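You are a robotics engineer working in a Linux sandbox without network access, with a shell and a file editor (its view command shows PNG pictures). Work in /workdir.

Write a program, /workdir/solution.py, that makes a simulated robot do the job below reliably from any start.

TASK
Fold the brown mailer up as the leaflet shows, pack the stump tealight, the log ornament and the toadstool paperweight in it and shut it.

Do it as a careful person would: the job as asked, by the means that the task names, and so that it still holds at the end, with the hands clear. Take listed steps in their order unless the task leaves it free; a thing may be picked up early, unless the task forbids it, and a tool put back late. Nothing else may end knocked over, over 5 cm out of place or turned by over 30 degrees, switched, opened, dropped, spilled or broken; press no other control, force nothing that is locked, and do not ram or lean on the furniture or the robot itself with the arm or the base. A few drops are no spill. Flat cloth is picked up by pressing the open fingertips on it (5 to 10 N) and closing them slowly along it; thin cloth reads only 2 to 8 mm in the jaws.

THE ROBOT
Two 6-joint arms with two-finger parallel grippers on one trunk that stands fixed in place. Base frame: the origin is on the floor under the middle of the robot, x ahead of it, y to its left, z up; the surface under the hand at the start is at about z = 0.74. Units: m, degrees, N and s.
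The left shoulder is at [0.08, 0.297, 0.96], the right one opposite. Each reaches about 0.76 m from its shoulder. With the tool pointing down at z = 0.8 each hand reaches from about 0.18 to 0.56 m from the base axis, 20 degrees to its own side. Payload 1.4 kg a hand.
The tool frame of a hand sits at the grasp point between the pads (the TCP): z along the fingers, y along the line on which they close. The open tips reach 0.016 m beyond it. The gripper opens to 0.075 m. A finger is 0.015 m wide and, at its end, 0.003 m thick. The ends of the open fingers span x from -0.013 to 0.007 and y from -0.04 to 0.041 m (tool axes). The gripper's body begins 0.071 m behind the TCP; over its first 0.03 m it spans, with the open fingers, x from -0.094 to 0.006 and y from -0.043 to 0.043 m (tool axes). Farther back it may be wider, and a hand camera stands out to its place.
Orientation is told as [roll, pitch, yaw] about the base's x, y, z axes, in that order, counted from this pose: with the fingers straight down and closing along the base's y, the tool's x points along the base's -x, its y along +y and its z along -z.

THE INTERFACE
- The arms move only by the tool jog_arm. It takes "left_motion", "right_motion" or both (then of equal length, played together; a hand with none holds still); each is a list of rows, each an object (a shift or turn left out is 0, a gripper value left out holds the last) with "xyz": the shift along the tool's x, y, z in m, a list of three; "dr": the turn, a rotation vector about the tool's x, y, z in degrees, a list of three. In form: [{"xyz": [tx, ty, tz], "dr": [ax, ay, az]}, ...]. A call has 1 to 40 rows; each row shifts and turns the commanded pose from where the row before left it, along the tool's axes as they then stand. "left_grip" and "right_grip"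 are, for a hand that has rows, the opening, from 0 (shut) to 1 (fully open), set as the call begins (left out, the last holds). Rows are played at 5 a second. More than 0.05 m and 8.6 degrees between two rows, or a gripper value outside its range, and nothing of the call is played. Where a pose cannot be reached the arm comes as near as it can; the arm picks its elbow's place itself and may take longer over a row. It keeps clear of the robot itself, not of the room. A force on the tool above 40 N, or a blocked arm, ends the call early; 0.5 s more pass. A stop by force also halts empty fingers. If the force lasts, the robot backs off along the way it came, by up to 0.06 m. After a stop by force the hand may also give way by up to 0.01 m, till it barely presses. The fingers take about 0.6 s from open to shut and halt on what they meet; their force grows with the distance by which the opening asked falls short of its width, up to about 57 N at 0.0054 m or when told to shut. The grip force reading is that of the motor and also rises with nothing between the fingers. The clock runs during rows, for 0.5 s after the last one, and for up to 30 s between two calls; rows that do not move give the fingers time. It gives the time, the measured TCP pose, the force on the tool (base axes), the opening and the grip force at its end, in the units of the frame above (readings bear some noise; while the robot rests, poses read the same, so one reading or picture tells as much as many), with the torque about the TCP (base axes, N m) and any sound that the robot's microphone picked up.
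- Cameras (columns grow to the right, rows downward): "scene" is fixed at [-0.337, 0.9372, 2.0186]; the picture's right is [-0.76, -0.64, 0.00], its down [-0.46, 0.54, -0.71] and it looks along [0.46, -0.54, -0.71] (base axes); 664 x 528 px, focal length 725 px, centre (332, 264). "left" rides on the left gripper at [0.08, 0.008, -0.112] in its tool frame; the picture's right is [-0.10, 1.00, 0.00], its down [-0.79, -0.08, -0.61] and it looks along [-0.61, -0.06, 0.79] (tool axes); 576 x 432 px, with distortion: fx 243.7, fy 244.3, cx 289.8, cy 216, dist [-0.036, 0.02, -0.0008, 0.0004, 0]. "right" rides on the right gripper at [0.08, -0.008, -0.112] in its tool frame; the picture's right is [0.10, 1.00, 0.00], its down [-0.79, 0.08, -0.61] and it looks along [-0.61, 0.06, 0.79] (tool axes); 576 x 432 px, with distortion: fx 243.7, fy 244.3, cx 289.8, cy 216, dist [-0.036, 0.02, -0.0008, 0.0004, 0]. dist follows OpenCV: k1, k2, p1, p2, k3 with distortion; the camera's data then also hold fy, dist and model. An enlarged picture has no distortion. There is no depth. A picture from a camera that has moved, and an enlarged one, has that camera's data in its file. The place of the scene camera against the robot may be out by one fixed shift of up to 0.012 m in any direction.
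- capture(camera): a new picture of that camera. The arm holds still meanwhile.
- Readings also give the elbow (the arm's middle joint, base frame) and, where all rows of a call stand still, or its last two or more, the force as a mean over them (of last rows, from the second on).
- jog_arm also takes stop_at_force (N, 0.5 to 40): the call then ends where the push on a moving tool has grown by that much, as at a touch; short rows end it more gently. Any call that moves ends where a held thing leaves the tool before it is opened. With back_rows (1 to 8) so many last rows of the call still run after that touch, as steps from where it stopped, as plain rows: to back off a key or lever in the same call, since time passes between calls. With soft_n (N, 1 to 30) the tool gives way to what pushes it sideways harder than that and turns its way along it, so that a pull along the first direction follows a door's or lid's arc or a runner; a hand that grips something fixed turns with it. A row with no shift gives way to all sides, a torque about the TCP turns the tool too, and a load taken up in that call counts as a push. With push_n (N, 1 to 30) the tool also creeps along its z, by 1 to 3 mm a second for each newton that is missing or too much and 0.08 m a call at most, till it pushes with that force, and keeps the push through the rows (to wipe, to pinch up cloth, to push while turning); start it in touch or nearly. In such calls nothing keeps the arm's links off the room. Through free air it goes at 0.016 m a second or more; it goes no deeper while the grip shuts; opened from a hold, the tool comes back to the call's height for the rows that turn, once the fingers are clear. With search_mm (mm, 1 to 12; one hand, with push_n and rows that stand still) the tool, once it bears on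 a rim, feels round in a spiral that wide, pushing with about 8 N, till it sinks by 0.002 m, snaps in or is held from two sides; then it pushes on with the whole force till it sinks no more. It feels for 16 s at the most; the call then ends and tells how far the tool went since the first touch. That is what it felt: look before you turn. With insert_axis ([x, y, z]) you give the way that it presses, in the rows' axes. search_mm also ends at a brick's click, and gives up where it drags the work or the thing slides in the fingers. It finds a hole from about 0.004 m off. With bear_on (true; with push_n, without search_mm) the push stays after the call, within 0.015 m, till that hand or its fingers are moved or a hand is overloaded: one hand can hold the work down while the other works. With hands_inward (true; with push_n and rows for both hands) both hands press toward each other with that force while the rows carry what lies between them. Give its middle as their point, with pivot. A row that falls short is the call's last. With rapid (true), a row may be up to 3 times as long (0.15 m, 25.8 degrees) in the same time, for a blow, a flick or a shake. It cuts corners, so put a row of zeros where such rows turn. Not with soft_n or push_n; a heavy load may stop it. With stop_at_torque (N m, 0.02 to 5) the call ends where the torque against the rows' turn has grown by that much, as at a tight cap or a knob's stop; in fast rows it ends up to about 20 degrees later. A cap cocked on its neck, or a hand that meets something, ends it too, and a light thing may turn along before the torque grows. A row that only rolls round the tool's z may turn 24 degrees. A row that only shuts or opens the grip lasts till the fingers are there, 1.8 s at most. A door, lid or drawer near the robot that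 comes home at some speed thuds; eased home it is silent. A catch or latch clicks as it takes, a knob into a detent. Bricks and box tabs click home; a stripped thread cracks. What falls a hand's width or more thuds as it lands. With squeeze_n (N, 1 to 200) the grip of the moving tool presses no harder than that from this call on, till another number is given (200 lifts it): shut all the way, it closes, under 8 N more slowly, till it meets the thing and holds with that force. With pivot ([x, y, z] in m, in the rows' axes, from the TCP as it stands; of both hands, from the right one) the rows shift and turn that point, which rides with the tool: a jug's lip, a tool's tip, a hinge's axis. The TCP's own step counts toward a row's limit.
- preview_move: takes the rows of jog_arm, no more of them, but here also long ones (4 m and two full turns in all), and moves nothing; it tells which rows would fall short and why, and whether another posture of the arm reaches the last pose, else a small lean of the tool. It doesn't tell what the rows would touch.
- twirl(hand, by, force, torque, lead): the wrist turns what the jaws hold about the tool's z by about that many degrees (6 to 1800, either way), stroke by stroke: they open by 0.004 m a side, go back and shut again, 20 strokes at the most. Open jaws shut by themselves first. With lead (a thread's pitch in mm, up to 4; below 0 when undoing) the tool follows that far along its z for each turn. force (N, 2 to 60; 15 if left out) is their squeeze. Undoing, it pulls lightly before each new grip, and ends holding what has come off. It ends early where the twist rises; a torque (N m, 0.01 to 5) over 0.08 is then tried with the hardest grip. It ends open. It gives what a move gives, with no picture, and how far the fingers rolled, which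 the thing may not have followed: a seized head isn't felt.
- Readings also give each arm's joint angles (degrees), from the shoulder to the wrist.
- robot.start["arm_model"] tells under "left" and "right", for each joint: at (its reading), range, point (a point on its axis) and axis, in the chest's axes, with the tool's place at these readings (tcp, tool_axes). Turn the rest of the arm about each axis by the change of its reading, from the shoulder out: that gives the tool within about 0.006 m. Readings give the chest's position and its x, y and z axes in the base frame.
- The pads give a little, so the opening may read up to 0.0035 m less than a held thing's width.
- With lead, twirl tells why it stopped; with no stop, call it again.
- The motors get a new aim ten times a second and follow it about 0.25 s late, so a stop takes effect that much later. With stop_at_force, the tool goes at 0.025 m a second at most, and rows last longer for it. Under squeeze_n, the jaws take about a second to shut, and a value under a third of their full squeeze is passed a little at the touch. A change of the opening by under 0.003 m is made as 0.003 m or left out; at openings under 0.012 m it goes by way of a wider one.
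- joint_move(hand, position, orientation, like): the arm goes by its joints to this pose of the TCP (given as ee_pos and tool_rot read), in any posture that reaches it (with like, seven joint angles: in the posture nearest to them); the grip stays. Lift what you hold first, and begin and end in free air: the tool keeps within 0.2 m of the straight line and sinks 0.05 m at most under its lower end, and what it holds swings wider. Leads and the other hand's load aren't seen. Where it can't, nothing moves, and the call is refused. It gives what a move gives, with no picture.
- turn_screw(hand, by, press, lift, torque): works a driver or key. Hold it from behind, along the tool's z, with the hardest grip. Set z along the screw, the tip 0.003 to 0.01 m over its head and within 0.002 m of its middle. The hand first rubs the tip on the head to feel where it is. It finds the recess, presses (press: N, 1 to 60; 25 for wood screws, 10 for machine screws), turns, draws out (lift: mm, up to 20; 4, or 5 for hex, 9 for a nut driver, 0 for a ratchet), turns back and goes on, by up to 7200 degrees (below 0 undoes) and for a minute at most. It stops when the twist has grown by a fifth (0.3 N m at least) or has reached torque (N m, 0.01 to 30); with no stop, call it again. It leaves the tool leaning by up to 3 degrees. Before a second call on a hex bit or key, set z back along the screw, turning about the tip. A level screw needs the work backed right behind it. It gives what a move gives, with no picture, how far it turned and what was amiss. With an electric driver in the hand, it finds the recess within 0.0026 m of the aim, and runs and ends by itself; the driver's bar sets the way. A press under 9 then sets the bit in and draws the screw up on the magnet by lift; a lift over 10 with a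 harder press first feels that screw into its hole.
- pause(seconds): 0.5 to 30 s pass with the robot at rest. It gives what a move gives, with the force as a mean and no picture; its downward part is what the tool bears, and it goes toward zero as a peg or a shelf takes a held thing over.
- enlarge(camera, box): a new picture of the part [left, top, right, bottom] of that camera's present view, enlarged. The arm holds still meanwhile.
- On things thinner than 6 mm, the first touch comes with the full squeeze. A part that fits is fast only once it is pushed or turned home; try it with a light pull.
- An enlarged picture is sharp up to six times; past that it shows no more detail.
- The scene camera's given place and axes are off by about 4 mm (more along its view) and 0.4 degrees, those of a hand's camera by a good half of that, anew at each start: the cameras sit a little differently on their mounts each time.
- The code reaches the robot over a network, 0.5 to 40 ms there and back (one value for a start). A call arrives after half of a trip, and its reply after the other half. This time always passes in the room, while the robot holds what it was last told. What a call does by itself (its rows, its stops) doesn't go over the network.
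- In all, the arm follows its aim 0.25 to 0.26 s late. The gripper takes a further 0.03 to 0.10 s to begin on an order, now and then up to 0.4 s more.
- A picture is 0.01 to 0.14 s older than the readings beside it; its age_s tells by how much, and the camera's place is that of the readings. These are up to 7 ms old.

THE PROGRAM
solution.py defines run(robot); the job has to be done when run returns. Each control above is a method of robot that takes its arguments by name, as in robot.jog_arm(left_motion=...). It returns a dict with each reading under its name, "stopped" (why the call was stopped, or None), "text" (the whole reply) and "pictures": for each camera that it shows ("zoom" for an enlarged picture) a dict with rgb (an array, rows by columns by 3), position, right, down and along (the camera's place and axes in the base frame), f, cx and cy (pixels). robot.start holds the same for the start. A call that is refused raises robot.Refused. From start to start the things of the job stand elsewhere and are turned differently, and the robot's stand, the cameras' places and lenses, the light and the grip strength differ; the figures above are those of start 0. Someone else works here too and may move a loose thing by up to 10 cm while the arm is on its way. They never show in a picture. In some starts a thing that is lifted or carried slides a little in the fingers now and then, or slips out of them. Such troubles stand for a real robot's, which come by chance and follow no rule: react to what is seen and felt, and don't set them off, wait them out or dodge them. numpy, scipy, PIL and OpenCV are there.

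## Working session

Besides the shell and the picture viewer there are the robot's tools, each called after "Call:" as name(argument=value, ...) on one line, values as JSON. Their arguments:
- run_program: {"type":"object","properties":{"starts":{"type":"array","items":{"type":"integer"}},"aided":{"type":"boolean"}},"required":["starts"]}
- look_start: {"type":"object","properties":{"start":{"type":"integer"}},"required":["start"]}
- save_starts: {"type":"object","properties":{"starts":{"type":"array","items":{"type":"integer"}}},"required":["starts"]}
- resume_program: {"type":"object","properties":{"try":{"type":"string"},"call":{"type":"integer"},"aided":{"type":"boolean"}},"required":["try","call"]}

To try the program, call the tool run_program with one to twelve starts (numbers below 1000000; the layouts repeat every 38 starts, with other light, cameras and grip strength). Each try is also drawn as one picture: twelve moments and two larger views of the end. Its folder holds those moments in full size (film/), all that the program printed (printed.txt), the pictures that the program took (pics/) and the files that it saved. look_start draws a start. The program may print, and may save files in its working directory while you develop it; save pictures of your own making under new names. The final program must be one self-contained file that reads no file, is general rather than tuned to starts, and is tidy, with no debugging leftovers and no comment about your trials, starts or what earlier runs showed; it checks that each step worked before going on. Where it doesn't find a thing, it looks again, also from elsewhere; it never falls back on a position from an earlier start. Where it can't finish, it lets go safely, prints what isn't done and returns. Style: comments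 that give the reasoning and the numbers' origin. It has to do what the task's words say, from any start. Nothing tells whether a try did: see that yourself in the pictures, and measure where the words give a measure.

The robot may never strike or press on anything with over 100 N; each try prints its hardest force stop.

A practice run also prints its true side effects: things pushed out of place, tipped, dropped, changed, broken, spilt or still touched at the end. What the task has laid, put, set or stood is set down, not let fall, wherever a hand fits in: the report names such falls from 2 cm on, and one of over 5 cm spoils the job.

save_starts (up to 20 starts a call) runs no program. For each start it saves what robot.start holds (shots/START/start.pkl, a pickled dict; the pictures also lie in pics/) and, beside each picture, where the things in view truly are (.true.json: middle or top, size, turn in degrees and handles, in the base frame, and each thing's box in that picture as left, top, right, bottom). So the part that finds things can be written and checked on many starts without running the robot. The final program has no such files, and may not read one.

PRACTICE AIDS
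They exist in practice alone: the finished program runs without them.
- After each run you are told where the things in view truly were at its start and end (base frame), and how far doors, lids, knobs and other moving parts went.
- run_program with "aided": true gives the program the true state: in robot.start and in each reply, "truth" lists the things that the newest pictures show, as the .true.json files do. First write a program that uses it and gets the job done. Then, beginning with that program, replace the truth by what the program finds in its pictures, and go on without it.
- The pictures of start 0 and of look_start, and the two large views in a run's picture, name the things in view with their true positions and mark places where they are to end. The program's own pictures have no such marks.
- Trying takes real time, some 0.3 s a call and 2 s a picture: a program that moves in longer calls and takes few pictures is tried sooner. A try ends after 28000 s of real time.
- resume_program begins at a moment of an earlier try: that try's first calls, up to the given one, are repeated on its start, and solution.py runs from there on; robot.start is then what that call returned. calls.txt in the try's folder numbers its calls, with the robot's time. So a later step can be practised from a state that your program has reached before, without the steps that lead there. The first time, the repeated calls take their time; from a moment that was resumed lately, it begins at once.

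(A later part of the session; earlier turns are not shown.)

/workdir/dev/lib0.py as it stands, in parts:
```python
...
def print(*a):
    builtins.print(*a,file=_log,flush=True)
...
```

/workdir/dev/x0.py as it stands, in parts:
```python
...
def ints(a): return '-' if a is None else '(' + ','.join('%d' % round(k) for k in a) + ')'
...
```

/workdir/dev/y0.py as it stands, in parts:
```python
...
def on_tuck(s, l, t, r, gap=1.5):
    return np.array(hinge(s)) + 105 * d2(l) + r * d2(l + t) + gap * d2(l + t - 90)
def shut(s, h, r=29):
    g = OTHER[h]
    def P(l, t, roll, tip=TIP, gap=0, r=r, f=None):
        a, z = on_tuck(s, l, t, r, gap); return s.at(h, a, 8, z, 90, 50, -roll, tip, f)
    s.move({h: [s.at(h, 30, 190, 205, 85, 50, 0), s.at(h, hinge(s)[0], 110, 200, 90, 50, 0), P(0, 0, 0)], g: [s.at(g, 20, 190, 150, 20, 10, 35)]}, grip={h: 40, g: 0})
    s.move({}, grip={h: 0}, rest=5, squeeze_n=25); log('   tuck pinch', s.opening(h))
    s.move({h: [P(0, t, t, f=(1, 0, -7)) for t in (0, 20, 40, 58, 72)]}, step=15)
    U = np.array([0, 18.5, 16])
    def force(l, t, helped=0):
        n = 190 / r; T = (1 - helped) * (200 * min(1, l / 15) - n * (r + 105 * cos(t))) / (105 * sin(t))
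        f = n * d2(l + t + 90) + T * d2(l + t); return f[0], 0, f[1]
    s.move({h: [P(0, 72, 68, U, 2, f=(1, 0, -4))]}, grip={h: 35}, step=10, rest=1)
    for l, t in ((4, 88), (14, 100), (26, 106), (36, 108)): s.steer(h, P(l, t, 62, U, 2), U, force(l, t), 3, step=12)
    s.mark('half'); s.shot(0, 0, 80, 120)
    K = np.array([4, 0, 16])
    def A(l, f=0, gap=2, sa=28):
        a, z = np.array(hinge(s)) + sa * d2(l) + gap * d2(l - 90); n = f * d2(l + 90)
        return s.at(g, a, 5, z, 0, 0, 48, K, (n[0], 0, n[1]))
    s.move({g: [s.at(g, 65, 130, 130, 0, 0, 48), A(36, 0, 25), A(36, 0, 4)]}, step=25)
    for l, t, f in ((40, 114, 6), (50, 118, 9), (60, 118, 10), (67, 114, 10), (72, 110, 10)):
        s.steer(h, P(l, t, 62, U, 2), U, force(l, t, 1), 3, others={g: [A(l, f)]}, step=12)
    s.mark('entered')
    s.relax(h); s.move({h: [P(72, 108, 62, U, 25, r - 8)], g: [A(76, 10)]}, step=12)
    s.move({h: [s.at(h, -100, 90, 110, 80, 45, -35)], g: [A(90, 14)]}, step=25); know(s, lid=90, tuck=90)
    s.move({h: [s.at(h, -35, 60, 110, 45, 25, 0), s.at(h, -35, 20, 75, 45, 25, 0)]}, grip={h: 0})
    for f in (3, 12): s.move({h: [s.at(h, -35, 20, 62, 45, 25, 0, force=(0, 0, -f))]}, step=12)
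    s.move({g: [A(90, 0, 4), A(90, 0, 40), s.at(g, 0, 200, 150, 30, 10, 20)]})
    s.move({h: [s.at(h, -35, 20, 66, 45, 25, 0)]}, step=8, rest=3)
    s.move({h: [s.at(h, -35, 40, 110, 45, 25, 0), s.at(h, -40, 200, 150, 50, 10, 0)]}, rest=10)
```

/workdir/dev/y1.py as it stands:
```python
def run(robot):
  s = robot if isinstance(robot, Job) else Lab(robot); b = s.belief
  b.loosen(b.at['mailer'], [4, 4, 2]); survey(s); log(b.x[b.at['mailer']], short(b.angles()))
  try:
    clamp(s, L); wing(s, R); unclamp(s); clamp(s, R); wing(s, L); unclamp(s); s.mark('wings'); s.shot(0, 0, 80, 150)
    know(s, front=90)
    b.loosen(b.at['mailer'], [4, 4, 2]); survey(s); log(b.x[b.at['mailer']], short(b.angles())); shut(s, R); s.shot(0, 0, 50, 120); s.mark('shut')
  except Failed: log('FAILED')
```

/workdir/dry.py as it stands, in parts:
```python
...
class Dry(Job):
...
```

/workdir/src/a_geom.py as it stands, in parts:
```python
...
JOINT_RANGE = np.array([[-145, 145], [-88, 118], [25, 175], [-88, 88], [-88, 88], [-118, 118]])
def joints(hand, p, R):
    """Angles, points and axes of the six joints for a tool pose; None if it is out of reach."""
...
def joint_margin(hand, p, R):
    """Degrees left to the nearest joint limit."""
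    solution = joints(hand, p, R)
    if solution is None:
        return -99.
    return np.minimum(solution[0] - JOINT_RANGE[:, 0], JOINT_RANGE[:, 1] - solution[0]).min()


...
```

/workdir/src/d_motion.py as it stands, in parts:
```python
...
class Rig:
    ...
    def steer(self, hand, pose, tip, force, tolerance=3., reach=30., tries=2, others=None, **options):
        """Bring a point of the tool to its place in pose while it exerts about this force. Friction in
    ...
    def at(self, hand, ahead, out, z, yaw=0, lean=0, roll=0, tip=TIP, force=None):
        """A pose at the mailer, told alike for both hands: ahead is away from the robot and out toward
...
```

```bash
cd /workdir && cat src/e_job.py dev/x0.py t1.py dry.py build.sh resume.sh L
```

```text
# --------------------------------------------------------------------- the job

PAD = np.array([0, 12.5, 17.5])
OTHER = {'left': 'right', 'right': 'left'}


def lifted(pose, height):
    return pose[0] + height * UP, pose[1]


class Job(Rig):
    edge = 200.
    lane = 0

    def stand_by(self, *hands, height=170, out=230):
        """Up, then aside, with the camera on the mailer."""
        self.move({hand: [lifted(self.goal[hand], max(0, TABLE + 110 - self.goal[hand][0][2])),
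                          self.at(hand, -30, out, height, 60, 0, 0)] for hand in hands})

    # ---------------------------------------------------------- moving the blank

    def route(self, start, target):
        """Places (x, y, yaw) from start to target, 20 mm or 6 degrees apart."""
        count = int(max(np.linalg.norm(target[:2] - start[:2]) / 20, abs(target[2] - start[2]) / 6)) + 1
        return np.linspace(start, target, count + 1)

    def drag_paths(self, route):
        """For each hand the path of a spot on the card, such that both can follow the route farthest."""
        spots = np.array([(u, v, CARD) for u in (-60, 0, 60) for v in (-85, 0, 85, 165, 240)]
                         + [(s * u, v, CARD) for s in (1, -1) for u, v in ((122, 0), (188, 0), (112, 82), (112, -82))], float)
        paths = np.array([[rz(yaw) @ spot + (x, y, TABLE) for x, y, yaw in route] for spot in spots])
        room = {hand: np.array([[min(joint_margin(hand, *self.dragging(hand, p)), p[0] - max(self.edge + 25, 240)) for p in path]
                                for path in paths]) for hand in HANDS}
        best = (0, None)
        for i, left in enumerate(paths):
            for j, right in enumerate(paths):
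                slack = np.min([room['left'][i], room['right'][j], left[:, 1] - right[:, 1] - 70], 0)
                count = np.argmin(np.r_[slack > 5, False])
                apart = np.linalg.norm(spots[i] - spots[j])
                if count and apart > 160:
                    score = count + min(slack[:count].min(), 30) / 60 + min(apart, 280) / 600
                    if score > best[0]:
                        best = score, {'left': left[:count], 'right': right[:count]}
        return best[1]

    @staticmethod
    def dragging(hand, point, force=np.zeros(3)):
        R = attitude(0, 15, -25 * SIDE[hand])
        return pressing(hand, (point - R @ TIP, R), TIP, force)

    def slide_blank(self, target):
        """Pressed fingertips grip the card better than the table does, so it follows them."""
        belief = self.belief
        for _ in range(5):
            place = belief.x[belief.at['mailer']]
            if np.linalg.norm(target[:2] - place[:2]) < 15 and abs(target[2] - place[2]) < 5:
                return
            route = self.route(place, target)
            paths = self.drag_paths(route)

            def both(index, heights, load=0):
                return {hand: [self.dragging(hand, path[index] + z * UP, -load * UP) for z in heights] for hand, path in paths.items()}
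            self.move(both(0, (70, 14)), grip={hand: 0 for hand in HANDS})
            self.move(both(0, (2,)), step=6)
            self.move(both(0, (2,), 3), step=6)
            self.move({hand: [self.dragging(hand, p, 3 * (.6 * unit(p - before) - UP)) for before, p in zip(path, path[1:])]
                       for hand, path in paths.items()}, step=20, rest=1)
            self.move(both(-1, (8, 90)))
            belief.reset(belief.at['mailer'], route[len(paths['left']) - 1], [15, 15, 8])
            self.stand_by(*HANDS)
            self.observe(self.look('scene', self.scene_box(self.place((0, 70, 0)), 230)))
            for hand in HANDS:
                self.observe(self.look(hand))

    # ------------------------------------------------------------------ folding

    def anchor(self, hand, out, opening=60, lean=30, ahead=0, load=15, push=0):
        """Press two open fingertips on the card, the hand leaning away from the other one."""
        self.move({hand: [self.at(hand, ahead, out, 90, 90, lean), self.at(hand, ahead, out, 14, 90, lean)]}, grip={hand: opening})
        self.move({hand: [self.at(hand, ahead, out, 3, 90, lean), self.at(hand, ahead, out, 5, 90, lean, force=(0, -push, -load))]}, step=7, swing=3)

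    def unanchor(self, hand, out, lean=30, ahead=0):
        self.move({hand: [self.at(hand, ahead, out, 12, 90, lean), self.at(hand, ahead, out + 25, 90, 90, lean)]})

    def pad(self, hand, out, z, roll, force=None):
        """The pose that puts the inner corner of the outer fingertip, open by 25 mm, at (out, z)."""
        return self.at(hand, self.lane, out, z, 0, 0, roll, PAD, force and (0, *force))

    def pick_edge(self, hand, edge, length):
        """Raise a flap that lies flat. The rubber pad is pushed against its cut edge and takes it up by friction."""
        self.move({hand: [self.pad(hand, edge + 20, 60, 20), self.pad(hand, edge + 7, 12, 20)]}, grip={hand: 25})
        self.move({hand: [self.pad(hand, edge + 7, 1, 20, (0, -2))]}, step=5)
        self.move({hand: [self.pad(hand, edge, 1, 20, (-push, -down)) for push, down in ((3, 4), (6, 4), (7, 3), (7, 2), (7, 1))]}, step=8)
        self.move({hand: [self.pad(hand, edge - length * (1 - cos(a)), 1 + length * sin(a), 20 + .5 * a, (-push, 0))
                          for a, push in ((0, 7), (2, 7), (4, 7), (7, 7), (11, 6), (16, 6), (22, 5), (28, 4), (35, 4))]}, step=10)

    def on_panel(self, hand, crease, angle, radius, roll, force=0):
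        """The pad's corner on the outer face of a panel that stands at angle on the crease."""
        return self.pad(hand, crease + radius * cos(angle) + 1.5 * sin(angle), 1.5 + radius * sin(angle) - 1.5 * cos(angle),
                        roll, (-force * sin(angle), force * cos(angle)))


# ---- development helpers
import builtins, pickle, time
np.set_printoptions(precision=1, suppress=True, linewidth=200)
_log = open('log.txt', 'w')
_states = open('states.pkl', 'wb') if _log.name == 'log.txt' else None
def log(*a): builtins.print(*a, file=_log, flush=True)
TN = {'front wall': 'front', 'back wall': 'back', 'lid': 'lid', 'tuck flap': 'tuck'}
for _a, _e in (('right', '+'), ('left', '-')):
    TN.update({_a + ' front ear': 'front ear' + _e, _a + ' back ear': 'back ear' + _e, _a + ' outer wall': 'outer' + _e, _a + ' wall top': 'top' + _e, _a + ' inner wall': 'inner' + _e, _a + ' wing': 'wing' + _e, _a + ' lid wing': 'wing' + _e})
def true_angles(r):
    return {TN.get(t['name'][13:], t['name']): t['now'] for t in r.get('truth', []) if 'now' in t}
def true_mailer(r):
    for t in r.get('truth', []):
        if t['name'] == 'brown mailer': return np.array([t['centre'][0] * 1000, t['centre'][1] * 1000, t['yaw'], t['tilt']])
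def short(d, lim=1.5): return ' '.join('%s%d' % (k.replace('front ear', 'fe').replace('back ear', 'be') + ':', round(v)) for k, v in d.items() if abs(v) > lim)
def ints(a): return '-' if a is None else '(' + ','.join('%d' % round(k) for k in a) + ')'
CAL = ((-40, 160, 130, 45, 0, 0), (30, 160, 70, 95, 0, -20), (-20, 140, 60, 80, 25, 15), (-50, 140, 70, 30, 25, -25), (-40, 90, 70, -15, 10, 25), (10, 130, 60, 5, -5, -5))
STATE = None
class Spy:
    def __init__(s, robot): s.robot = robot; s.n = 0; s.start = robot.start; s.Refused = robot.Refused
    def __getattr__(s, name):
        def call(**kw):
            r = getattr(s.robot, name)(**kw); s.n += 1; s.last = r
            odd = [l for l in r['text'].split('\n') if l and not l.startswith(('time', 'left_', 'right_', 'chest', 'stops so far', 'left joints allow', 'right joints allow'))]
            if odd and name not in ('capture', 'enlarge'): log('   #%d' % s.n, name, len(kw.get('left_motion', kw.get('right_motion', ()))), ' | '.join(odd)[:300])
            return r
        return call
class Lab(Job):
    n = 0; tag = ''
    def __init__(s, robot):
        super().__init__(Spy(robot))
        if STATE: s.restore()
    def state(s):
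        return pickle.dumps({**{k: v for k, v in s.__dict__.items() if k not in ('robot', 'reply', 'last_fit', 'belief')}, 'call': s.robot.n, 'belief': s.belief.__dict__, 'scene0': {**s.scene0, 'rgb': np.broadcast_to(np.uint8(0), s.scene0['rgb'].shape).shape}})
    def mark(s, name):
        log('MARK', name, s.robot.n); open('mark_%s.pkl' % name, 'wb').write(s.state())
    def restore(s):
        import zlib, base64
        d = pickle.loads(zlib.decompress(base64.b64decode(STATE))); s.belief.__dict__.update(d.pop('belief')); s.robot.n = d.pop('call'); s.__dict__.update(d)
        if isinstance(s.scene0['rgb'], tuple): s.scene0['rgb'] = np.zeros(s.scene0['rgb'], np.uint8)
    def move(s, paths, *a, **kw):
        for h, w in paths.items():
            m = min(joint_margin(h, *p) for p in w)
            if m < 2: log('   MARGIN', h, round(m), [None if joints(h, *p) is None else ints(joints(h, *p)[0]) for p in w if joint_margin(h, *p) == m][:1])
        pickle.dump((s.robot.n, s.state()), _states); _states.flush()
        ok = super().move(paths, *a, **kw)
        import sys
        f = sys._getframe(1); f = f.f_back if f.f_code.co_name == 'steer' else f
        s.say(f.f_code.co_name + ':%d' % s.robot.n, paths)
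        return ok
    def say(s, tag, hands=()):
        r = s.reply; o = ['%.0fs' % r['time'], tag]; W, og = s.bench()
        for h in hands:
            m = np.array([1, SIDE[h], 1]); p, R = s.goal[h]
            o += [h[0].upper(), ints(m * (W.T @ (p + R @ TIP - og))) + '>' + ints(s.spot(h)), 'F' + ints(-m * (W.T @ s.force(h))), 'w%.0f' % s.opening(h)]
        log(*o, '|', short(true_angles(r)), ints(true_mailer(r)))
    def shot(s, u=0, v=0, z=20, radius=130):
        return s.look('scene', s.scene_box(s.place((u, v, z)), radius))
    def observe(s, view, *a, **kw):
        s.keep(view); x0 = s.belief.x.copy(); sh = super().observe(view, *a, **kw); b = s.belief; tr = true_angles(s.robot.last)
        log('   see', s.robot.n, view.name, '%.2f' % sh, 'moved', (b.x - x0)[b.at['mailer']], 'err', short({k: v - tr[k] for k, v in b.angles().items() if k in tr}, 2.5))
        return sh
    def keep(s, view, tag=''):
        pickle.dump(dict(view={k: v for k, v in view.__dict__.items() if k not in ('warmth', 'hue')}, x=s.belief.x, P=s.belief.P, reply={k: v for k, v in s.robot.last.items() if k != 'pictures'}, tag=tag), open('view%03d.pkl' % s.robot.n, 'wb'))
    def cheat(s, spread=2):
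        for k, v in true_angles(s.reply).items():
            if k in CREASES: s.belief.reset(s.belief.index(k), v, spread if abs(v) > 1 else .3)
    def calibrate(s):
        b = s.belief
        s.move({h: [(np.array([300, 400 * SIDE[h], 950.]), attitude(-20 * SIDE[h]))] for h in HANDS}, grip={'left': 0, 'right': 0})
        view = s.look('scene'); p, sc = find_blank(b, view)
        b.reset(b.at['mailer'], p, [12, 12, 2]); log('blank', np.array(p), sc, s.observe(view), s.observe(s.shot(0, 70, 0, 230)), true_mailer(s.reply))
        c = s.place((0, 50, 0)); c[:2] = c[:2].clip([390, -40], [420, 50])
        for dx, dy, z, yaw, lean, roll in CAL:
            s.move({h: [(c + [dx, dy * SIDE[h], z], attitude(-yaw * SIDE[h], lean, -roll * SIDE[h]))] for h in HANDS})
            for h in HANDS: s.observe(s.look(h))
        log('mailer', b.x[b.at['mailer']], true_mailer(s.reply))
exec(open('dry.py').read()); exec(open('dev/y0.py').read()); exec(open('dev/y1.py').read())
s=Dry(421,0,-90,{'back':89,'front':89,**{k+e:90 for e in '+-' for k in ('outer','top','inner','front ear','back ear')}})
for h in HANDS: s.goal[h]=s.at(h,-25,170,135,0,25,15)
s.skip=('inner','top','front ear','back ear','lid','tuck','wing')
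run(s); print(s.t)
"""Dry run: an exact robot; reports joint margins and clearances of every move. usage: from dry import *; s=dry(x,y,yaw,angles)"""
import sys,glob,builtins
exec(open('/workdir/col.py').read().split("if __name__")[0])
for f in sorted(glob.glob('/workdir/src/*.py'))[1:]: exec(open(f).read())
exec(open('/workdir/dev/x0.py').read().replace("_log = open('log.txt', 'w')","_log = sys.stdout"))
def panel_pieces(b):
    out={}
    for n,(R,t,_) in b.panels(b.x).items():
        o=PANELS[n][3]; out[n]=(np.c_[o,np.zeros(len(o))]@R.T+t,1.5)
    return out
class Dry(Job):
    quiet=False; worst=None; skip=()
    def __init__(s,x,y,yaw,angles={}):
        s.belief=b=Belief(); b.x[:]=0; b.x[b.at['mailer']]=x,y,yaw; s.set(angles)
        s.goal={h:(np.array([300,400*SIDE[h],950.]),attitude(0)) for h in HANDS}; s.w={h:0 for h in HANDS}; s.t=0; s.n=0; s.trim={h:np.zeros(3) for h in HANDS}
        s.reply={'time':0,'stopped':None,'text':''}; s.robot=s
    def set(s,angles):
        for k,v in angles.items(): s.belief.x[s.belief.index(k)]=v
    def pose(s,h): return s.goal[h]
    def opening(s,h): return s.w[h] or 2
    def force(s,h): return np.zeros(3)
    def look(s,*a): pass
    shot=mark=say=observe=scene_box=look
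    def pause(s,**k): pass
    def move(s,paths,step=40,swing=8,grip=None,rest=0,**o):
        s.w.update(grip or {}); rep={}; s.t+=.7+.2*rest
        def note(k,v,what):
            if k not in rep or v<rep[k][0]: rep[k]=(v,what)
        P=panel_pieces(s.belief); P={k:v for k,v in P.items() if not k.startswith(s.skip or '#')}
        for k in range(max([len(p) for p in paths.values()],default=0)):
            legs={h:(s.goal[h],paths[h][k] if k<len(paths.get(h,())) else s.goal[h]) for h in HANDS}
            s.t+=.2*max(1,np.ceil(max(max(np.linalg.norm(b[0]-a[0])/step,np.linalg.norm(turn_vector(a[1].T@b[1]))/swing) for a,b in legs.values())-.01))
            n=int(max(max(np.linalg.norm(b[0]-a[0])/25,np.linalg.norm(turn_vector(a[1].T@b[1]))/10) for a,b in legs.values()))+1
            for i in range(n):
                A={}
                for h,(a,b) in legs.items():
                    p,R=blend(a,b,(i+1)/n); J=joints(h,p,R); tag='%s%d'%(h[0],k)
                    if J is None: note('joint',-99,tag); continue
                    A[h]=arm_pieces(h,p,R,s.w[h])
                    if h not in paths: continue
                    m=np.minimum(J[0]-JOINT_RANGE[:,0],JOINT_RANGE[:,1]-J[0]); note('joint',m.min(),tag+' J%d'%(m.argmin()+1))
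                    d,pa,pb=nearest(A[h],P,skip=('tip+','tip-')); note('card',d,'%s %s/%s'%(tag,pa,pb))
                    for nm,(v,r) in A[h].items():
                        if nm in('upper','fore'): continue
                        if not nm.startswith('tip'): note('table',v[:,2].min()-r-TABLE,tag+' '+nm)
                        near=v[abs(v[:,1])<330]
                        if len(near): note('x',near[:,0].min()-r,tag+' '+nm)
                if len(A)==2:
                    d,pa,pb=nearest(A['left'],A['right']); note('arms',d,'%d %s/%s'%(k,pa,pb))
            for h in HANDS: s.goal[h]=legs[h][1]
        lim=dict(joint=8,card=8,table=22,x=205,arms=45); f=sys._getframe(1); f=f.f_back if f.f_code.co_name=='steer' else f
        bad=['%s %.0f (%s)'%(k,v,w) for k,(v,w) in rep.items() if v<lim[k]]
        if bad and not s.quiet: builtins.print('%s:%d'%(f.f_code.co_name,f.f_lineno),'; '.join(bad))
        s.rep=rep
        return True
# commands under load lie beyond the true pose; the dry run checks the true poses
pressing=lambda hand,pose,point,force: pose
#!/bin/bash
# usage: build.sh devfile...   (no argument: the final program)
cd /workdir; cat src/*.py > solution.py; if [ $# -gt 0 ]; then cat dev/x0.py >> solution.py; for f in "$@"; do cat dev/$f.py >> solution.py; done; fi; python3 -m py_compile solution.py
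#!/bin/bash
# usage: resume.sh runprefix mark|callnumber devfile...
cd /workdir; r=$(ls -d runs/$1* | head -1); m=$2; shift; shift; ./build.sh "$@"
python3 - <<F
import zlib,base64,pickle
if '$m'.isdigit():
    f=open('$r/states.pkl','rb'); b=None
    while True:
        try: n,x=pickle.load(f)
        except EOFError: break
        if n==int('$m'): b=x
else: b=open('$r/mark_$m.pkl','rb').read()
open('solution.py','a').write('\nSTATE=%r\n'%base64.b64encode(zlib.compress(b)))
print('$r','call',pickle.loads(b)['call'])
F
#!/bin/bash
# L run-prefix [from-pattern]: log without the calibration part
for d in /workdir/runs/$1*; do echo "== $d"; awk -v p="${2:-^mailer|^MARK}" 'f; $0~p{f=1}' $d/log.txt | cut -c1-${W:-210}; done
```

```bash
cd /workdir && python3 - <<'E'
s=open('dev/y0.py').read()
s=s.replace("for l, t in ((4, 88), (14, 100), (26, 106), (36, 108)): s.steer(h, P(l, t, 62, U, 2), U, force(l, t), 3, step=12)",
"for l, t, roll in ((4, 88, 64), (14, 100, 50), (26, 106, 38), (36, 108, 30)): s.steer(h, P(l, t, roll, U, 2), U, force(l, t), 3, step=12)")
s=s.replace("s.steer(h, P(l, t, 62, U, 2), U, force(l, t, 1)","s.steer(h, P(l, t, 30, U, 2), U, force(l, t, 1)")
s=s.replace("P(72, 108, 62, U, 25, r - 8)","P(72, 108, 30, U, 20, r - 8)")
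s=s.replace("s.at(h, -100, 90, 110, 80, 45, -35)","s.at(h, -85, 90, 105, 80, 45, -12)")
s=s.replace("s.at(h, -35, 60, 110, 45, 25, 0), s.at(h, -35, 20, 75, 45, 25, 0)","s.at(h, -38, 70, 110, 65, 40, 0), s.at(h, -38, 25, 75, 65, 40, 0)")
s=s.replace("s.at(h, -35, 20, 62, 45, 25, 0,","s.at(h, -38, 25, 62, 65, 40, 0,").replace("s.at(h, -35, 20, 66, 45, 25, 0)","s.at(h, -38, 25, 66, 65, 40, 0)").replace("s.at(h, -35, 40, 110, 45, 25, 0)","s.at(h, -38, 50, 110, 65, 40, 0)")
open('dev/y0.py','w').write(s)
E
python3 t1.py
```

```text
[421.   0. -90.] front:89 back:89 fe+:90 be+:90 outer+:90 top+:90 inner+:90 fe-:90 be-:90 outer-:90 top-:90 inner-:90
   wing pinch 2
   wing pinch 2
[421.   0. -90.] front:90 back:89 fe+:90 be+:90 wing+:92 outer+:90 top+:90 inner+:90 fe-:90 be-:90 wing-:92 outer-:90 top-:90 inner-:90
   tuck pinch 2
shut:189 x 204 (r0 j4)
shut:189 x 204 (r0 j4)
shut:197 x 204 (r0 j4)
shut:197 x 202 (r0 j4)
shut:199 x 184 (r0 j4)
shut:200 x 188 (r0 j4)
91.00000000000016
```

```bash
cd /workdir && ./resume.sh 045_start22 sides y0 y1
```

```text
runs/045_start22 call 231
```

Call:
resume_program(try="045_start22", call=231, aided=true)

```text
start 22: the program ran to its end; ended at 531 s after 92 calls; force stops 0; side effects: none; picture: runs/047_start22/film.png
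truly, at the start (base frame, m): brown mailer middle [0.407, 0.004, 0.741], turned -101.0 degrees; stump tealight middle [0.324, 0.222, 0.75], turned 47.0 degrees; brown mailer inside top [0.411, 0.003, 0.743], turned -101.0 degrees; log ornament middle [0.447, 0.277, 0.75], turned -112.0 degrees; toadstool paperweight middle [0.598, -0.297, 0.75], turned -25.0 degrees; brown mailer left front ear middle [0.348, 0.131, 0.741], turned to -0.0 degrees (shut 90.0, open 0.0); brown mailer right front ear middle [0.304, -0.092, 0.741], turned to -0.0 degrees (shut 90.0, open 0.0); brown mailer front wall middle [0.325, 0.02, 0.741], turned to 0.0 degrees (shut 90.0, open 0.0); brown mailer left outer wall middle [0.43, 0.125, 0.741], turned to -0.0 degrees (shut 90.0, open 0.0); brown mailer left wall top middle [0.437, 0.157, 0.741], turned to 0.0 degrees (shut 90.0, open 0.0); brown mailer left inner wall middle [0.443, 0.189, 0.741], turned to 0.0 degrees (shut 90.0, open 0.0); brown mailer right outer wall middle [0.383, -0.117, 0.741], turned to -0.0 degrees (shut 90.0, open 0.0); brown mailer right wall top middle [0.377, -0.149, 0.741], turned to 0.0 degrees (shut 90.0, open 0.0); brown mailer right inner wall middle [0.371, -0.181, 0.741], turned to 0.0 degrees (shut 90.0, open 0.0); brown mailer left back ear middle [0.509, 0.1, 0.741], turned to 0.0 degrees (shut 90.0, open 0.0); brown mailer right back ear middle [0.466, -0.123, 0.741], turned to 0.0 degrees (shut 90.0, open 0.0)
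truly, at the end (base frame, m): brown mailer middle [0.404, -0.002, 0.741], turned -86.0 degrees; stump tealight middle [0.33, 0.395, 0.75], turned 48.0 degrees; log ornament middle [0.447, 0.277, 0.75], turned -112.0 degrees; toadstool paperweight middle [0.598, -0.297, 0.75], turned -25.0 degrees; brown mailer right lid wing middle [0.407, -0.082, 0.813], turned to 94.7 degrees (shut 90.0, open 0.0); brown mailer left wall top middle [0.399, 0.088, 0.8], turned to 93.0 degrees (shut 90.0, open 0.0); brown mailer left lid wing middle [0.397, 0.078, 0.813], turned to 94.4 degrees (shut 90.0, open 0.0); brown mailer right wall top middle [0.41, -0.092, 0.8], turned to 91.7 degrees (shut 90.0, open 0.0); brown mailer right front ear middle [0.38, -0.094, 0.77], turned to 89.5 degrees (shut 90.0, open 0.0); brown mailer left outer wall middle [0.398, 0.091, 0.771], turned to 89.5 degrees (shut 90.0, open 0.0); brown mailer right outer wall middle [0.41, -0.095, 0.771], turned to 89.5 degrees (shut 90.0, open 0.0); brown mailer left inner wall middle [0.399, 0.084, 0.771], turned to 86.3 degrees (shut 90.0, open 0.0); brown mailer right inner wall middle [0.41, -0.088, 0.771], turned to 87.6 degrees (shut 90.0, open 0.0); brown mailer tuck flap middle [0.351, -0.005, 0.876], turned to -4.1 degrees (shut 90.0, open 0.0); brown mailer lid middle [0.415, -0.001, 0.83], turned to 54.6 degrees (shut 90.0, open 0.0); brown mailer front wall middle [0.351, -0.005, 0.771], turned to 90.1 degrees (shut 90.0, open 0.0)
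truly, parts that move: brown mailer left front ear turns from 90 (shut) to 0 (open) degrees: -0 at the start, -0 to -0 on the way, -0 at the end; brown mailer right front ear turns from 90 (shut) to 0 (open) degrees: -0 at the start, -0 to 89.5 on the way, 89.5 at the end; brown mailer front wall turns from 90 (shut) to 0 (open) degrees: 0 at the start, 0 to 91.3 on the way, 90.1 at the end; brown mailer left outer wall turns from 90 (shut) to 0 (open) degrees: -0 at the start, -0 to 89.6 on the way, 89.5 at the end; brown mailer left wall top turns from 90 (shut) to 0 (open) degrees: 0 at the start, 0 to 93.6 on the way, 93 at the end; brown mailer left inner wall turns from 90 (shut) to 0 (open) degrees: 0 at the start, 0 to 86.3 on the way, 86.3 at the end; brown mailer right outer wall turns from 90 (shut) to 0 (open) degrees: -0 at the start, -0 to 89.6 on the way, 89.5 at the end; brown mailer right wall top turns from 90 (shut) to 0 (open) degrees: 0 at the start, 0 to 92.6 on the way, 91.7 at the end
```

```bash
cd /workdir && W=330 ./L 047 . | sed -E 's/([fb]e|outer|top|inner)[+-]:(8[5-9]|9[0-5]) //g; s/(front|back):(8[89]|9[01]) //g' | grep -vE "clamp|brace" | cut -c1-170; ls runs/047_start22/pics runs/047_start22/film
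```

```text
== /workdir/runs/047_start22
   see 233 scene 0.48 moved [3.6 3.2 0.1] err inner+:4 outer-:-4 top-:-5
   see 234 left 0.47 moved [-0.7 -0.2 -0. ] err inner+:4 outer-:-3 top-:-5 inner-:3
   see 235 right 0.59 moved [ 0.1 -0.2 -0. ] err top+:-3 inner+:4 outer-:-3 top-:-5 inner-:3
[424.4   2.2 -90.4] fe+:96 be+:96 inner-:89
417s wing:240 R (108,116,101)>(110,115,100) F(-4,-1,0) w58 | (415,-2,-90,0)
418s wing:241 R (66,111,98)>(79,114,100) F(-4,-2,0) w58 | wing+:9 lid:2 (415,-2,-90,1)
419s wing:242 R (51,100,101)>(70,110,101) F(0,-2,-1) w58 | wing+:19 lid:4 (415,-2,-90,2)
420s wing:243 R (51,100,101)>(62,107,101) F(-4,-3,0) w58 | wing+:36 lid:4 (415,-2,-91,2)
421s wing:244 R (45,84,104)>(49,90,100) F(-3,-3,1) w58 | wing+:79 lid:3 (415,-2,-90,2)
422s wing:245 R (51,67,106)>(46,68,103) F(-3,-2,0) w58 | wing+:113 (415,-2,-90,0)
423s wing:246 R (51,67,106)>(49,70,106) F(5,0,0) w58 | wing+:114 (415,-2,-90,0)
424s wing:247 R (51,67,106)>(51,74,101) F(2,-1,0) w58 | wing+:108 (415,-2,-90,0)
425s wing:248 R (63,56,108)>(60,66,101) F(2,-1,0) w58 | wing+:125 lid:-2 (415,-2,-90,0)
425s wing:249 R (63,56,108)>(56,59,100) F(0,-1,0) w58 | wing+:130 (415,-2,-90,0)
426s wing:250 R (53,52,102)>(51,54,98) F(-1,-1,1) w58 | wing+:132 (415,-2,-90,0)
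432s wing:251 | wing+:172 (415,-2,-90,0)
   wing pinch 6.3
433s wing:252 | wing+:137 (415,-2,-90,0)
436s wing:253 R (-20,200,135)>(-15,200,137) F(-1,1,0) w58 | wing+:95 (416,-2,-90,0)
450s wing:261 L (108,116,101)>(106,117,98) F(-4,-1,1) w58 | wing+:95 (415,-2,-90,0)
452s wing:262 L (66,111,98)>(77,117,99) F(-7,-1,1) w58 | wing-:12 wing+:95 lid:3 (415,-2,-90,1)
453s wing:263 L (51,100,101)>(65,111,101) F(-5,-4,2) w58 | wing-:29 wing+:95 lid:4 (415,-2,-90,1)
454s wing:264 L (45,84,104)>(56,95,100) F(-4,-3,0) w58 | wing-:66 wing+:95 lid:4 (415,-2,-90,1)
454s wing:265 L (45,84,104)>(48,91,100) F(-1,-2,0) w58 | wing-:77 lid:3 wing+:95 (415,-2,-90,1)
456s wing:266 L (51,67,106)>(47,70,103) F(-3,-2,1) w58 | wing-:110 wing+:95 (415,-2,-90,0)
456s wing:267 L (51,67,106)>(49,71,104) F(3,-1,-1) w58 | wing-:111 wing+:95 (415,-2,-90,0)
457s wing:268 L (62,56,108)>(58,62,106) F(1,-2,0) w58 | wing-:127 lid:-2 (415,-2,-90,0)
458s wing:269 L (62,56,108)>(57,60,105) F(0,-1,-1) w58 | wing-:129 lid:-2 (415,-2,-90,0)
459s wing:270 L (53,52,102)>(53,56,104) F(-3,-1,2) w58 | wing-:129 lid:-2 (415,-2,-90,0)
465s wing:271 | wing-:172 (415,-2,-90,0)
   wing pinch 5.8999999999999995
466s wing:272 | wing-:134 (416,-2,-90,0)
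469s wing:273 L (-20,200,135)>(-16,201,136) F(-1,-1,0) w58 | wing+:95 wing-:95 (416,-2,-90,0)
MARK wings 276
475s survey:278 L (-40,200,150)>(-40,201,152) F(3,0,0) w58 R (-40,200,150)>(-37,198,152) F(4,-1,0) w30 | wing+:95 (415,-2,-90,0)
   see 279 scene 0.46 moved [ 2.5  1.  -0. ] err wing+:-4 inner+:3 outer-:-3 top-:-5
   see 280 left 0.27 moved [0. 0. 0.] err wing+:-4 outer-:-3 top-:-5
   see 281 right 0.60 moved [ 0.1 -0.4 -0. ] err wing+:-4 top+:-3 outer-:-3 top-:-5
[427.    2.8 -90.5] fe+:96 be+:96 wing+:91 wing-:93 inner-:88
479s shut:282 R (54,8,194)>(54,7,199) F(3,-2,0) w40 L (20,190,150)>(20,191,152) F(3,-1,1) w10 | wing+:95 wing-:95 (415,-2,-90,0)
482s shut:283 | wing+:95 wing-:95 (418,-2,-91,0)
   tuck pinch 2.4
485s shut:284 R (9,25,111)>(28,8,171) F(-1,-1,-7) w2 | tuck:70 lid:6 wing+:95 wing-:95 (419,-2,-91,5)
486s shut:285 R (13,17,123)>(24,10,153) F(0,-2,-2) w35 | tuck:55 lid:8 wing+:95 wing-:95 (419,-2,-91,0)
488s shut:286 R (-5,26,95)>(17,10,150) F(-1,0,-3) w36 | tuck:53 lid:11 wing+:95 wing-:95 (419,-2,-91,0)
488s shut:287 R (-5,26,95)>(13,9,149) F(0,-1,-5) w36 | tuck:51 lid:13 wing+:95 wing-:95 (419,-2,-91,0)
489s shut:288 R (-5,26,95)>(12,9,148) F(-1,-1,-6) w36 | tuck:50 lid:14 wing+:95 wing-:95 (419,-2,-91,0)
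490s shut:289 R (-28,28,90)>(-7,7,140) F(2,-1,-4) w36 | tuck:34 lid:26 wing+:95 wing-:95 (419,-2,-91,0)
491s shut:290 R (-28,28,90)>(-8,7,140) F(1,-3,-6) w36 | tuck:34 lid:26 wing+:95 wing-:95 (419,-2,-91,0)
492s shut:291 R (-28,28,90)>(-10,6,136) F(0,0,-5) w36 | tuck:33 lid:30 wing+:95 wing-:95 (420,0,-91,0)
493s shut:292 R (-40,29,89)>(-33,10,107) F(-2,1,-1) w35 | tuck:20 lid:52 wing+:95 wing-:95 (422,-1,-91,0)
494s shut:293 R (-40,29,89)>(-35,11,114) F(-1,0,-1) w35 | tuck:22 lid:48 wing+:95 wing-:95 (415,-2,-92,0)
494s shut:294 R (-40,29,89)>(-32,9,119) F(0,0,1) w35 | tuck:24 lid:44 wing+:95 wing-:95 (412,-1,-92,0)
495s shut:295 R (-44,27,88)>(-32,7,122) F(-1,0,-2) w35 | tuck:23 lid:42 wing+:95 wing-:95 (410,1,-92,0)
496s shut:296 R (-44,27,88)>(-37,5,120) F(-1,-1,-2) w35 | tuck:22 lid:43 wing+:95 wing-:95 (408,2,-92,0)
497s shut:297 R (-44,27,88)>(-41,3,118) F(-1,0,-2) w35 | tuck:21 lid:45 wing+:95 wing-:95 (407,3,-94,0)
MARK half 297
500s shut:299 L (45,4,84)>(45,6,82) F(-6,2,1) w0 | tuck:21 lid:45 wing-:95 wing+:95 (407,3,-94,0)
502s shut:300 R (-24,19,106)>(-36,4,119) F(2,-3,-4) w35 L (13,7,58)>(36,8,75) F(1,-1,-3) w0 | tuck:26 lid:43 wing-:95 wing+:95 (405,3,-94,0)
502s shut:301 R (-24,19,106)>(-38,2,116) F(5,-3,-7) w36 | tuck:28 lid:44 wing-:95 wing+:95 (405,3,-94,0)
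503s shut:302 R (-24,19,106)>(-38,3,111) F(6,-3,-10) w37 | tuck:27 lid:50 wing-:95 wing+:95 (406,3,-94,2)
504s shut:303 R (-22,15,103)>(-39,1,103) F(8,-5,-8) w37 L (-2,13,40)>(41,9,73) F(-8,-1,-6) w0 | tuck:22 lid:60 wing-:95 wing+:95 (407,4,-94,6)
505s shut:304 R (-22,15,103)>(-44,1,93) F(3,0,-4) w36 | tuck:10 lid:70 wing-:95 wing+:95 (407,4,-93,8)
506s shut:305 R (-22,15,103)>(-50,3,89) F(5,-1,-4) w36 | tuck:3 lid:69 wing-:95 wing+:95 (408,4,-93,3)
   #306 jog_arm 1 stopped in row 1 (right hand): the held thing left the tool; the commanded pose is now the measured one
507s shut:306 R (-57,0,74)>(-57,0,74) F(1,0,-1) w35 L (36,7,70)>(36,7,70) F(0,0,0) w0 | tuck:-12 lid:76 wing-:95 wing+:95 (411,5,-92,0)
508s shut:307 R (-22,11,96)>(-33,15,84) F(4,1,0) w35 | lid:69 tuck:-14 wing+:95 wing-:94 (421,3,-88,0)
509s shut:308 R (-22,11,96)>(-36,11,84) F(-1,-1,0) w35 | lid:68 tuck:-8 wing+:95 wing-:94 (419,4,-90,0)
510s shut:309 R (-25,9,86)>(-39,10,76) F(2,-4,-5) w35 L (-1,19,24)>(35,9,69) F(-7,-1,-9) w0 | lid:74 tuck:-16 wing+:95 wing-:94 (418,5,-90,0)
511s shut:310 R (-25,9,86)>(-40,6,76) F(4,-6,-7) w35 | lid:75 tuck:-17 wing+:95 wing-:94 (418,7,-91,0)
512s shut:311 R (-25,9,86)>(-40,4,75) F(5,-9,-10) w35 | lid:76 tuck:-19 wing+:95 wing-:94 (418,7,-91,0)
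512s shut:312 R (-27,9,79)>(-39,1,75) F(4,-8,-10) w35 L (1,21,21)>(35,11,68) F(-4,-1,-10) w0 | lid:77 tuck:-21 wing+:95 wing-:94 (419,9,-92,0)
513s shut:313 R (-27,9,79)>(-39,1,75) F(5,-7,-10) w35 | lid:77 tuck:-21 wing+:95 wing-:94 (419,9,-92,0)
514s shut:314 R (-27,9,79)>(-39,1,76) F(3,-3,-7) w35 | lid:77 tuck:-21 wing+:95 wing-:94 (419,9,-92,0)
MARK entered 314
516s shut:315 R (-81,6,62)>(-77,8,61) F(0,1,2) w35 L (4,21,19)>(26,8,63) F(-1,0,-9) w0 | tuck:-16 lid:87 wing-:94 wing+:95 (409,6,-91,0)
517s shut:316 R (-85,90,105)>(-86,92,101) F(1,0,2) w35 L (8,33,-5)>(24,6,62) F(3,-3,-15) w0 | lid:88 wing-:94 wing+:95 tuck:-5 (406,1,-87,0)
519s shut:317 R (-38,25,75)>(-40,30,73) F(2,-1,-1) w0 | lid:88 tuck:-5 wing+:95 wing-:94 (406,1,-87,0)
520s shut:318 R (-48,34,49)>(-40,31,66) F(4,-3,-10) w0 | lid:88 tuck:-5 wing+:95 wing-:94 (406,1,-87,0)
521s shut:319 R (-80,61,15)>(-42,32,64) F(3,-4,-19) w0 | lid:88 tuck:-5 wing+:95 wing-:94 (406,1,-87,0)
524s shut:320 L (0,200,150)>(-3,199,151) F(0,1,0) w0 | lid:89 tuck:-5 wing+:95 wing-:94 (406,2,-87,0)
526s shut:321 R (-38,25,66)>(-38,27,67) F(1,-1,-1) w0 | lid:88 tuck:-4 wing+:95 wing-:94 (408,4,-87,0)
530s shut:322 R (-40,200,150)>(-42,201,147) F(1,0,0) w0 | wing+:95 wing-:94 tuck:-4 lid:55 (404,-2,-86,0)
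MARK shut 323
runs/047_start22/film:
00_405s.png
01_426s.png
02_426s.png
03_450s.png
04_450s.png
05_475s.png
06_475s.png
07_500s.png
08_500s.png
09_527s.png
10_527s.png
11_531s.png

runs/047_start22/pics:
280_zoom.json
280_zoom.png
282_zoom.json
282_zoom.png
283_left.json
283_left.png
284_right.json
284_right.png
328_zoom.json
328_zoom.png
331_zoom.json
331_zoom.png
332_left.json
332_left.png
333_right.json
333_right.png
350_zoom.json
350_zoom.png
377_zoom.json
377_zoom.png
```

View /workdir/runs/047_start22/film.png

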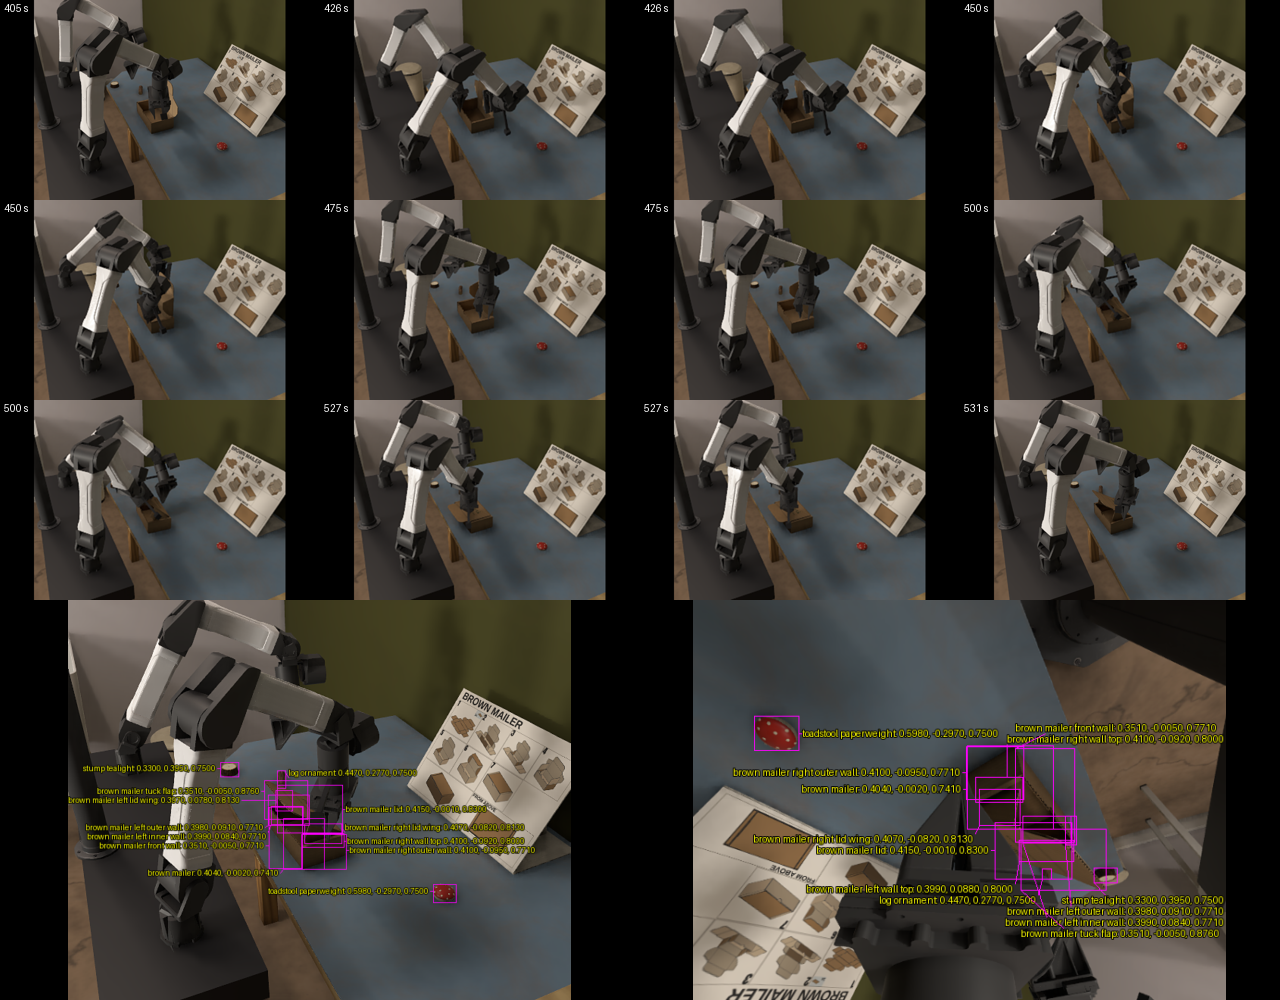

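```bash
cd /workdir && cat > t2.py <<'E'
exec(open('dry.py').read()); exec(open('dev/y0.py').read())
for X in (370,420,460):
  s=Dry(X,0,-90,{'back':89,'front':89})
  for l in (0,-30,-45,-55):
    o=[]
    for lean,out in ((30,0),(50,8),(60,20),(68,35)):
        best=None
        for ab in range(0,130,2):
            a,z=on_tuck(s,l,ab-l,29,0); p,Q=s.at(R,a,out,z,90,lean,-ab); J=joints(R,p,Q)
            if J is None: continue
            m=np.minimum(J[0]-JOINT_RANGE[:,0],JOINT_RANGE[:,1]-J[0])
            if m.min()>6 and J[1][3][0]>185: best=(ab,ints(J[0]),round(J[1][3][0]))
        a,z=on_tuck(s,0,0,29,0)
        o.append('%d:%s m0=%d'%(lean,best,joint_margin(R,*s.at(R,a,out,z,90,lean,0))))
    print(X,l,*o)
E
python3 t2.py
```

```text
370 0 30:(72, '(56,18,146,-57,-24,-74)', 185) m0=28 50:(76, '(43,22,156,-79,7,-80)', 196) m0=44 60:(74, '(34,22,157,-80,27,-80)', 211) m0=34 68:(72, '(25,22,157,-80,43,-80)', 227) m0=25
370 -30 30:(82, '(50,37,141,-80,-19,-84)', 221) m0=28 50:(78, '(37,32,146,-81,14,-83)', 242) m0=44 60:(76, '(28,32,147,-80,32,-82)', 259) m0=34 68:(76, '(21,34,145,-82,47,-83)', 275) m0=25
370 -45 30:(82, '(47,42,136,-81,-16,-84)', 240) m0=28 50:(78, '(34,38,142,-82,16,-83)', 262) m0=44 60:(76, '(27,38,141,-81,34,-83)', 279) m0=34 68:(76, '(20,40,140,-82,48,-83)', 296) m0=25
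370 -55 30:(80, '(45,44,134,-79,-15,-83)', 252) m0=28 50:(76, '(33,41,139,-80,18,-82)', 274) m0=44 60:(76, '(26,42,138,-82,35,-83)', 291) m0=34 68:(74, '(19,43,136,-80,49,-82)', 309) m0=25
420 0 30:(84, '(50,35,141,-81,-20,-85)', 218) m0=17 50:(80, '(37,30,147,-81,13,-84)', 238) m0=42 60:(78, '(29,30,148,-80,32,-83)', 255) m0=32 68:(78, '(22,31,146,-81,47,-84)', 271) m0=24
420 -30 30:(86, '(44,44,132,-82,-14,-87)', 264) m0=17 50:(82, '(32,40,136,-80,18,-86)', 286) m0=42 60:(82, '(25,41,136,-81,35,-86)', 303) m0=32 68:(82, '(19,42,134,-81,50,-86)', 320) m0=24
420 -45 30:(86, '(41,49,127,-82,-11,-87)', 284) m0=17 50:(82, '(30,45,131,-80,20,-86)', 306) m0=42 60:(82, '(23,46,130,-81,37,-86)', 324) m0=32 68:(82, '(17,47,128,-80,51,-86)', 341) m0=24
420 -55 30:(84, '(40,51,124,-79,-10,-86)', 295) m0=17 50:(82, '(29,49,127,-81,21,-86)', 317) m0=42 60:(82, '(23,50,126,-81,38,-86)', 335) m0=32 68:(82, '(17,51,124,-80,51,-86)', 353) m0=24
460 0 30:(86, '(45,40,134,-81,-15,-87)', 253) m0=-99 50:(82, '(33,35,139,-79,17,-85)', 274) m0=31 60:(82, '(26,36,139,-80,35,-86)', 291) m0=32 68:(82, '(19,38,137,-80,49,-86)', 308) m0=23
460 -30 30:(88, '(40,48,123,-80,-10,-89)', 300) m0=-99 50:(86, '(29,46,127,-80,21,-88)', 322) m0=31 60:(86, '(22,47,126,-80,38,-88)', 340) m0=32 68:(88, '(17,49,123,-81,51,-89)', 358) m0=23
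460 -45 30:(88, '(38,53,118,-79,-8,-89)', 320) m0=-99 50:(86, '(27,51,121,-79,23,-88)', 343) m0=31 60:(88, '(21,53,119,-81,39,-89)', 361) m0=32 68:(90, '(16,56,116,-82,52,-90)', 379) m0=23
460 -55 30:(88, '(37,57,114,-80,-7,-89)', 331) m0=-99 50:(86, '(26,55,117,-79,24,-88)', 354) m0=31 60:(88, '(20,57,115,-81,40,-89)', 373) m0=32 68:(90, '(15,59,112,-81,53,-90)', 391) m0=23
```

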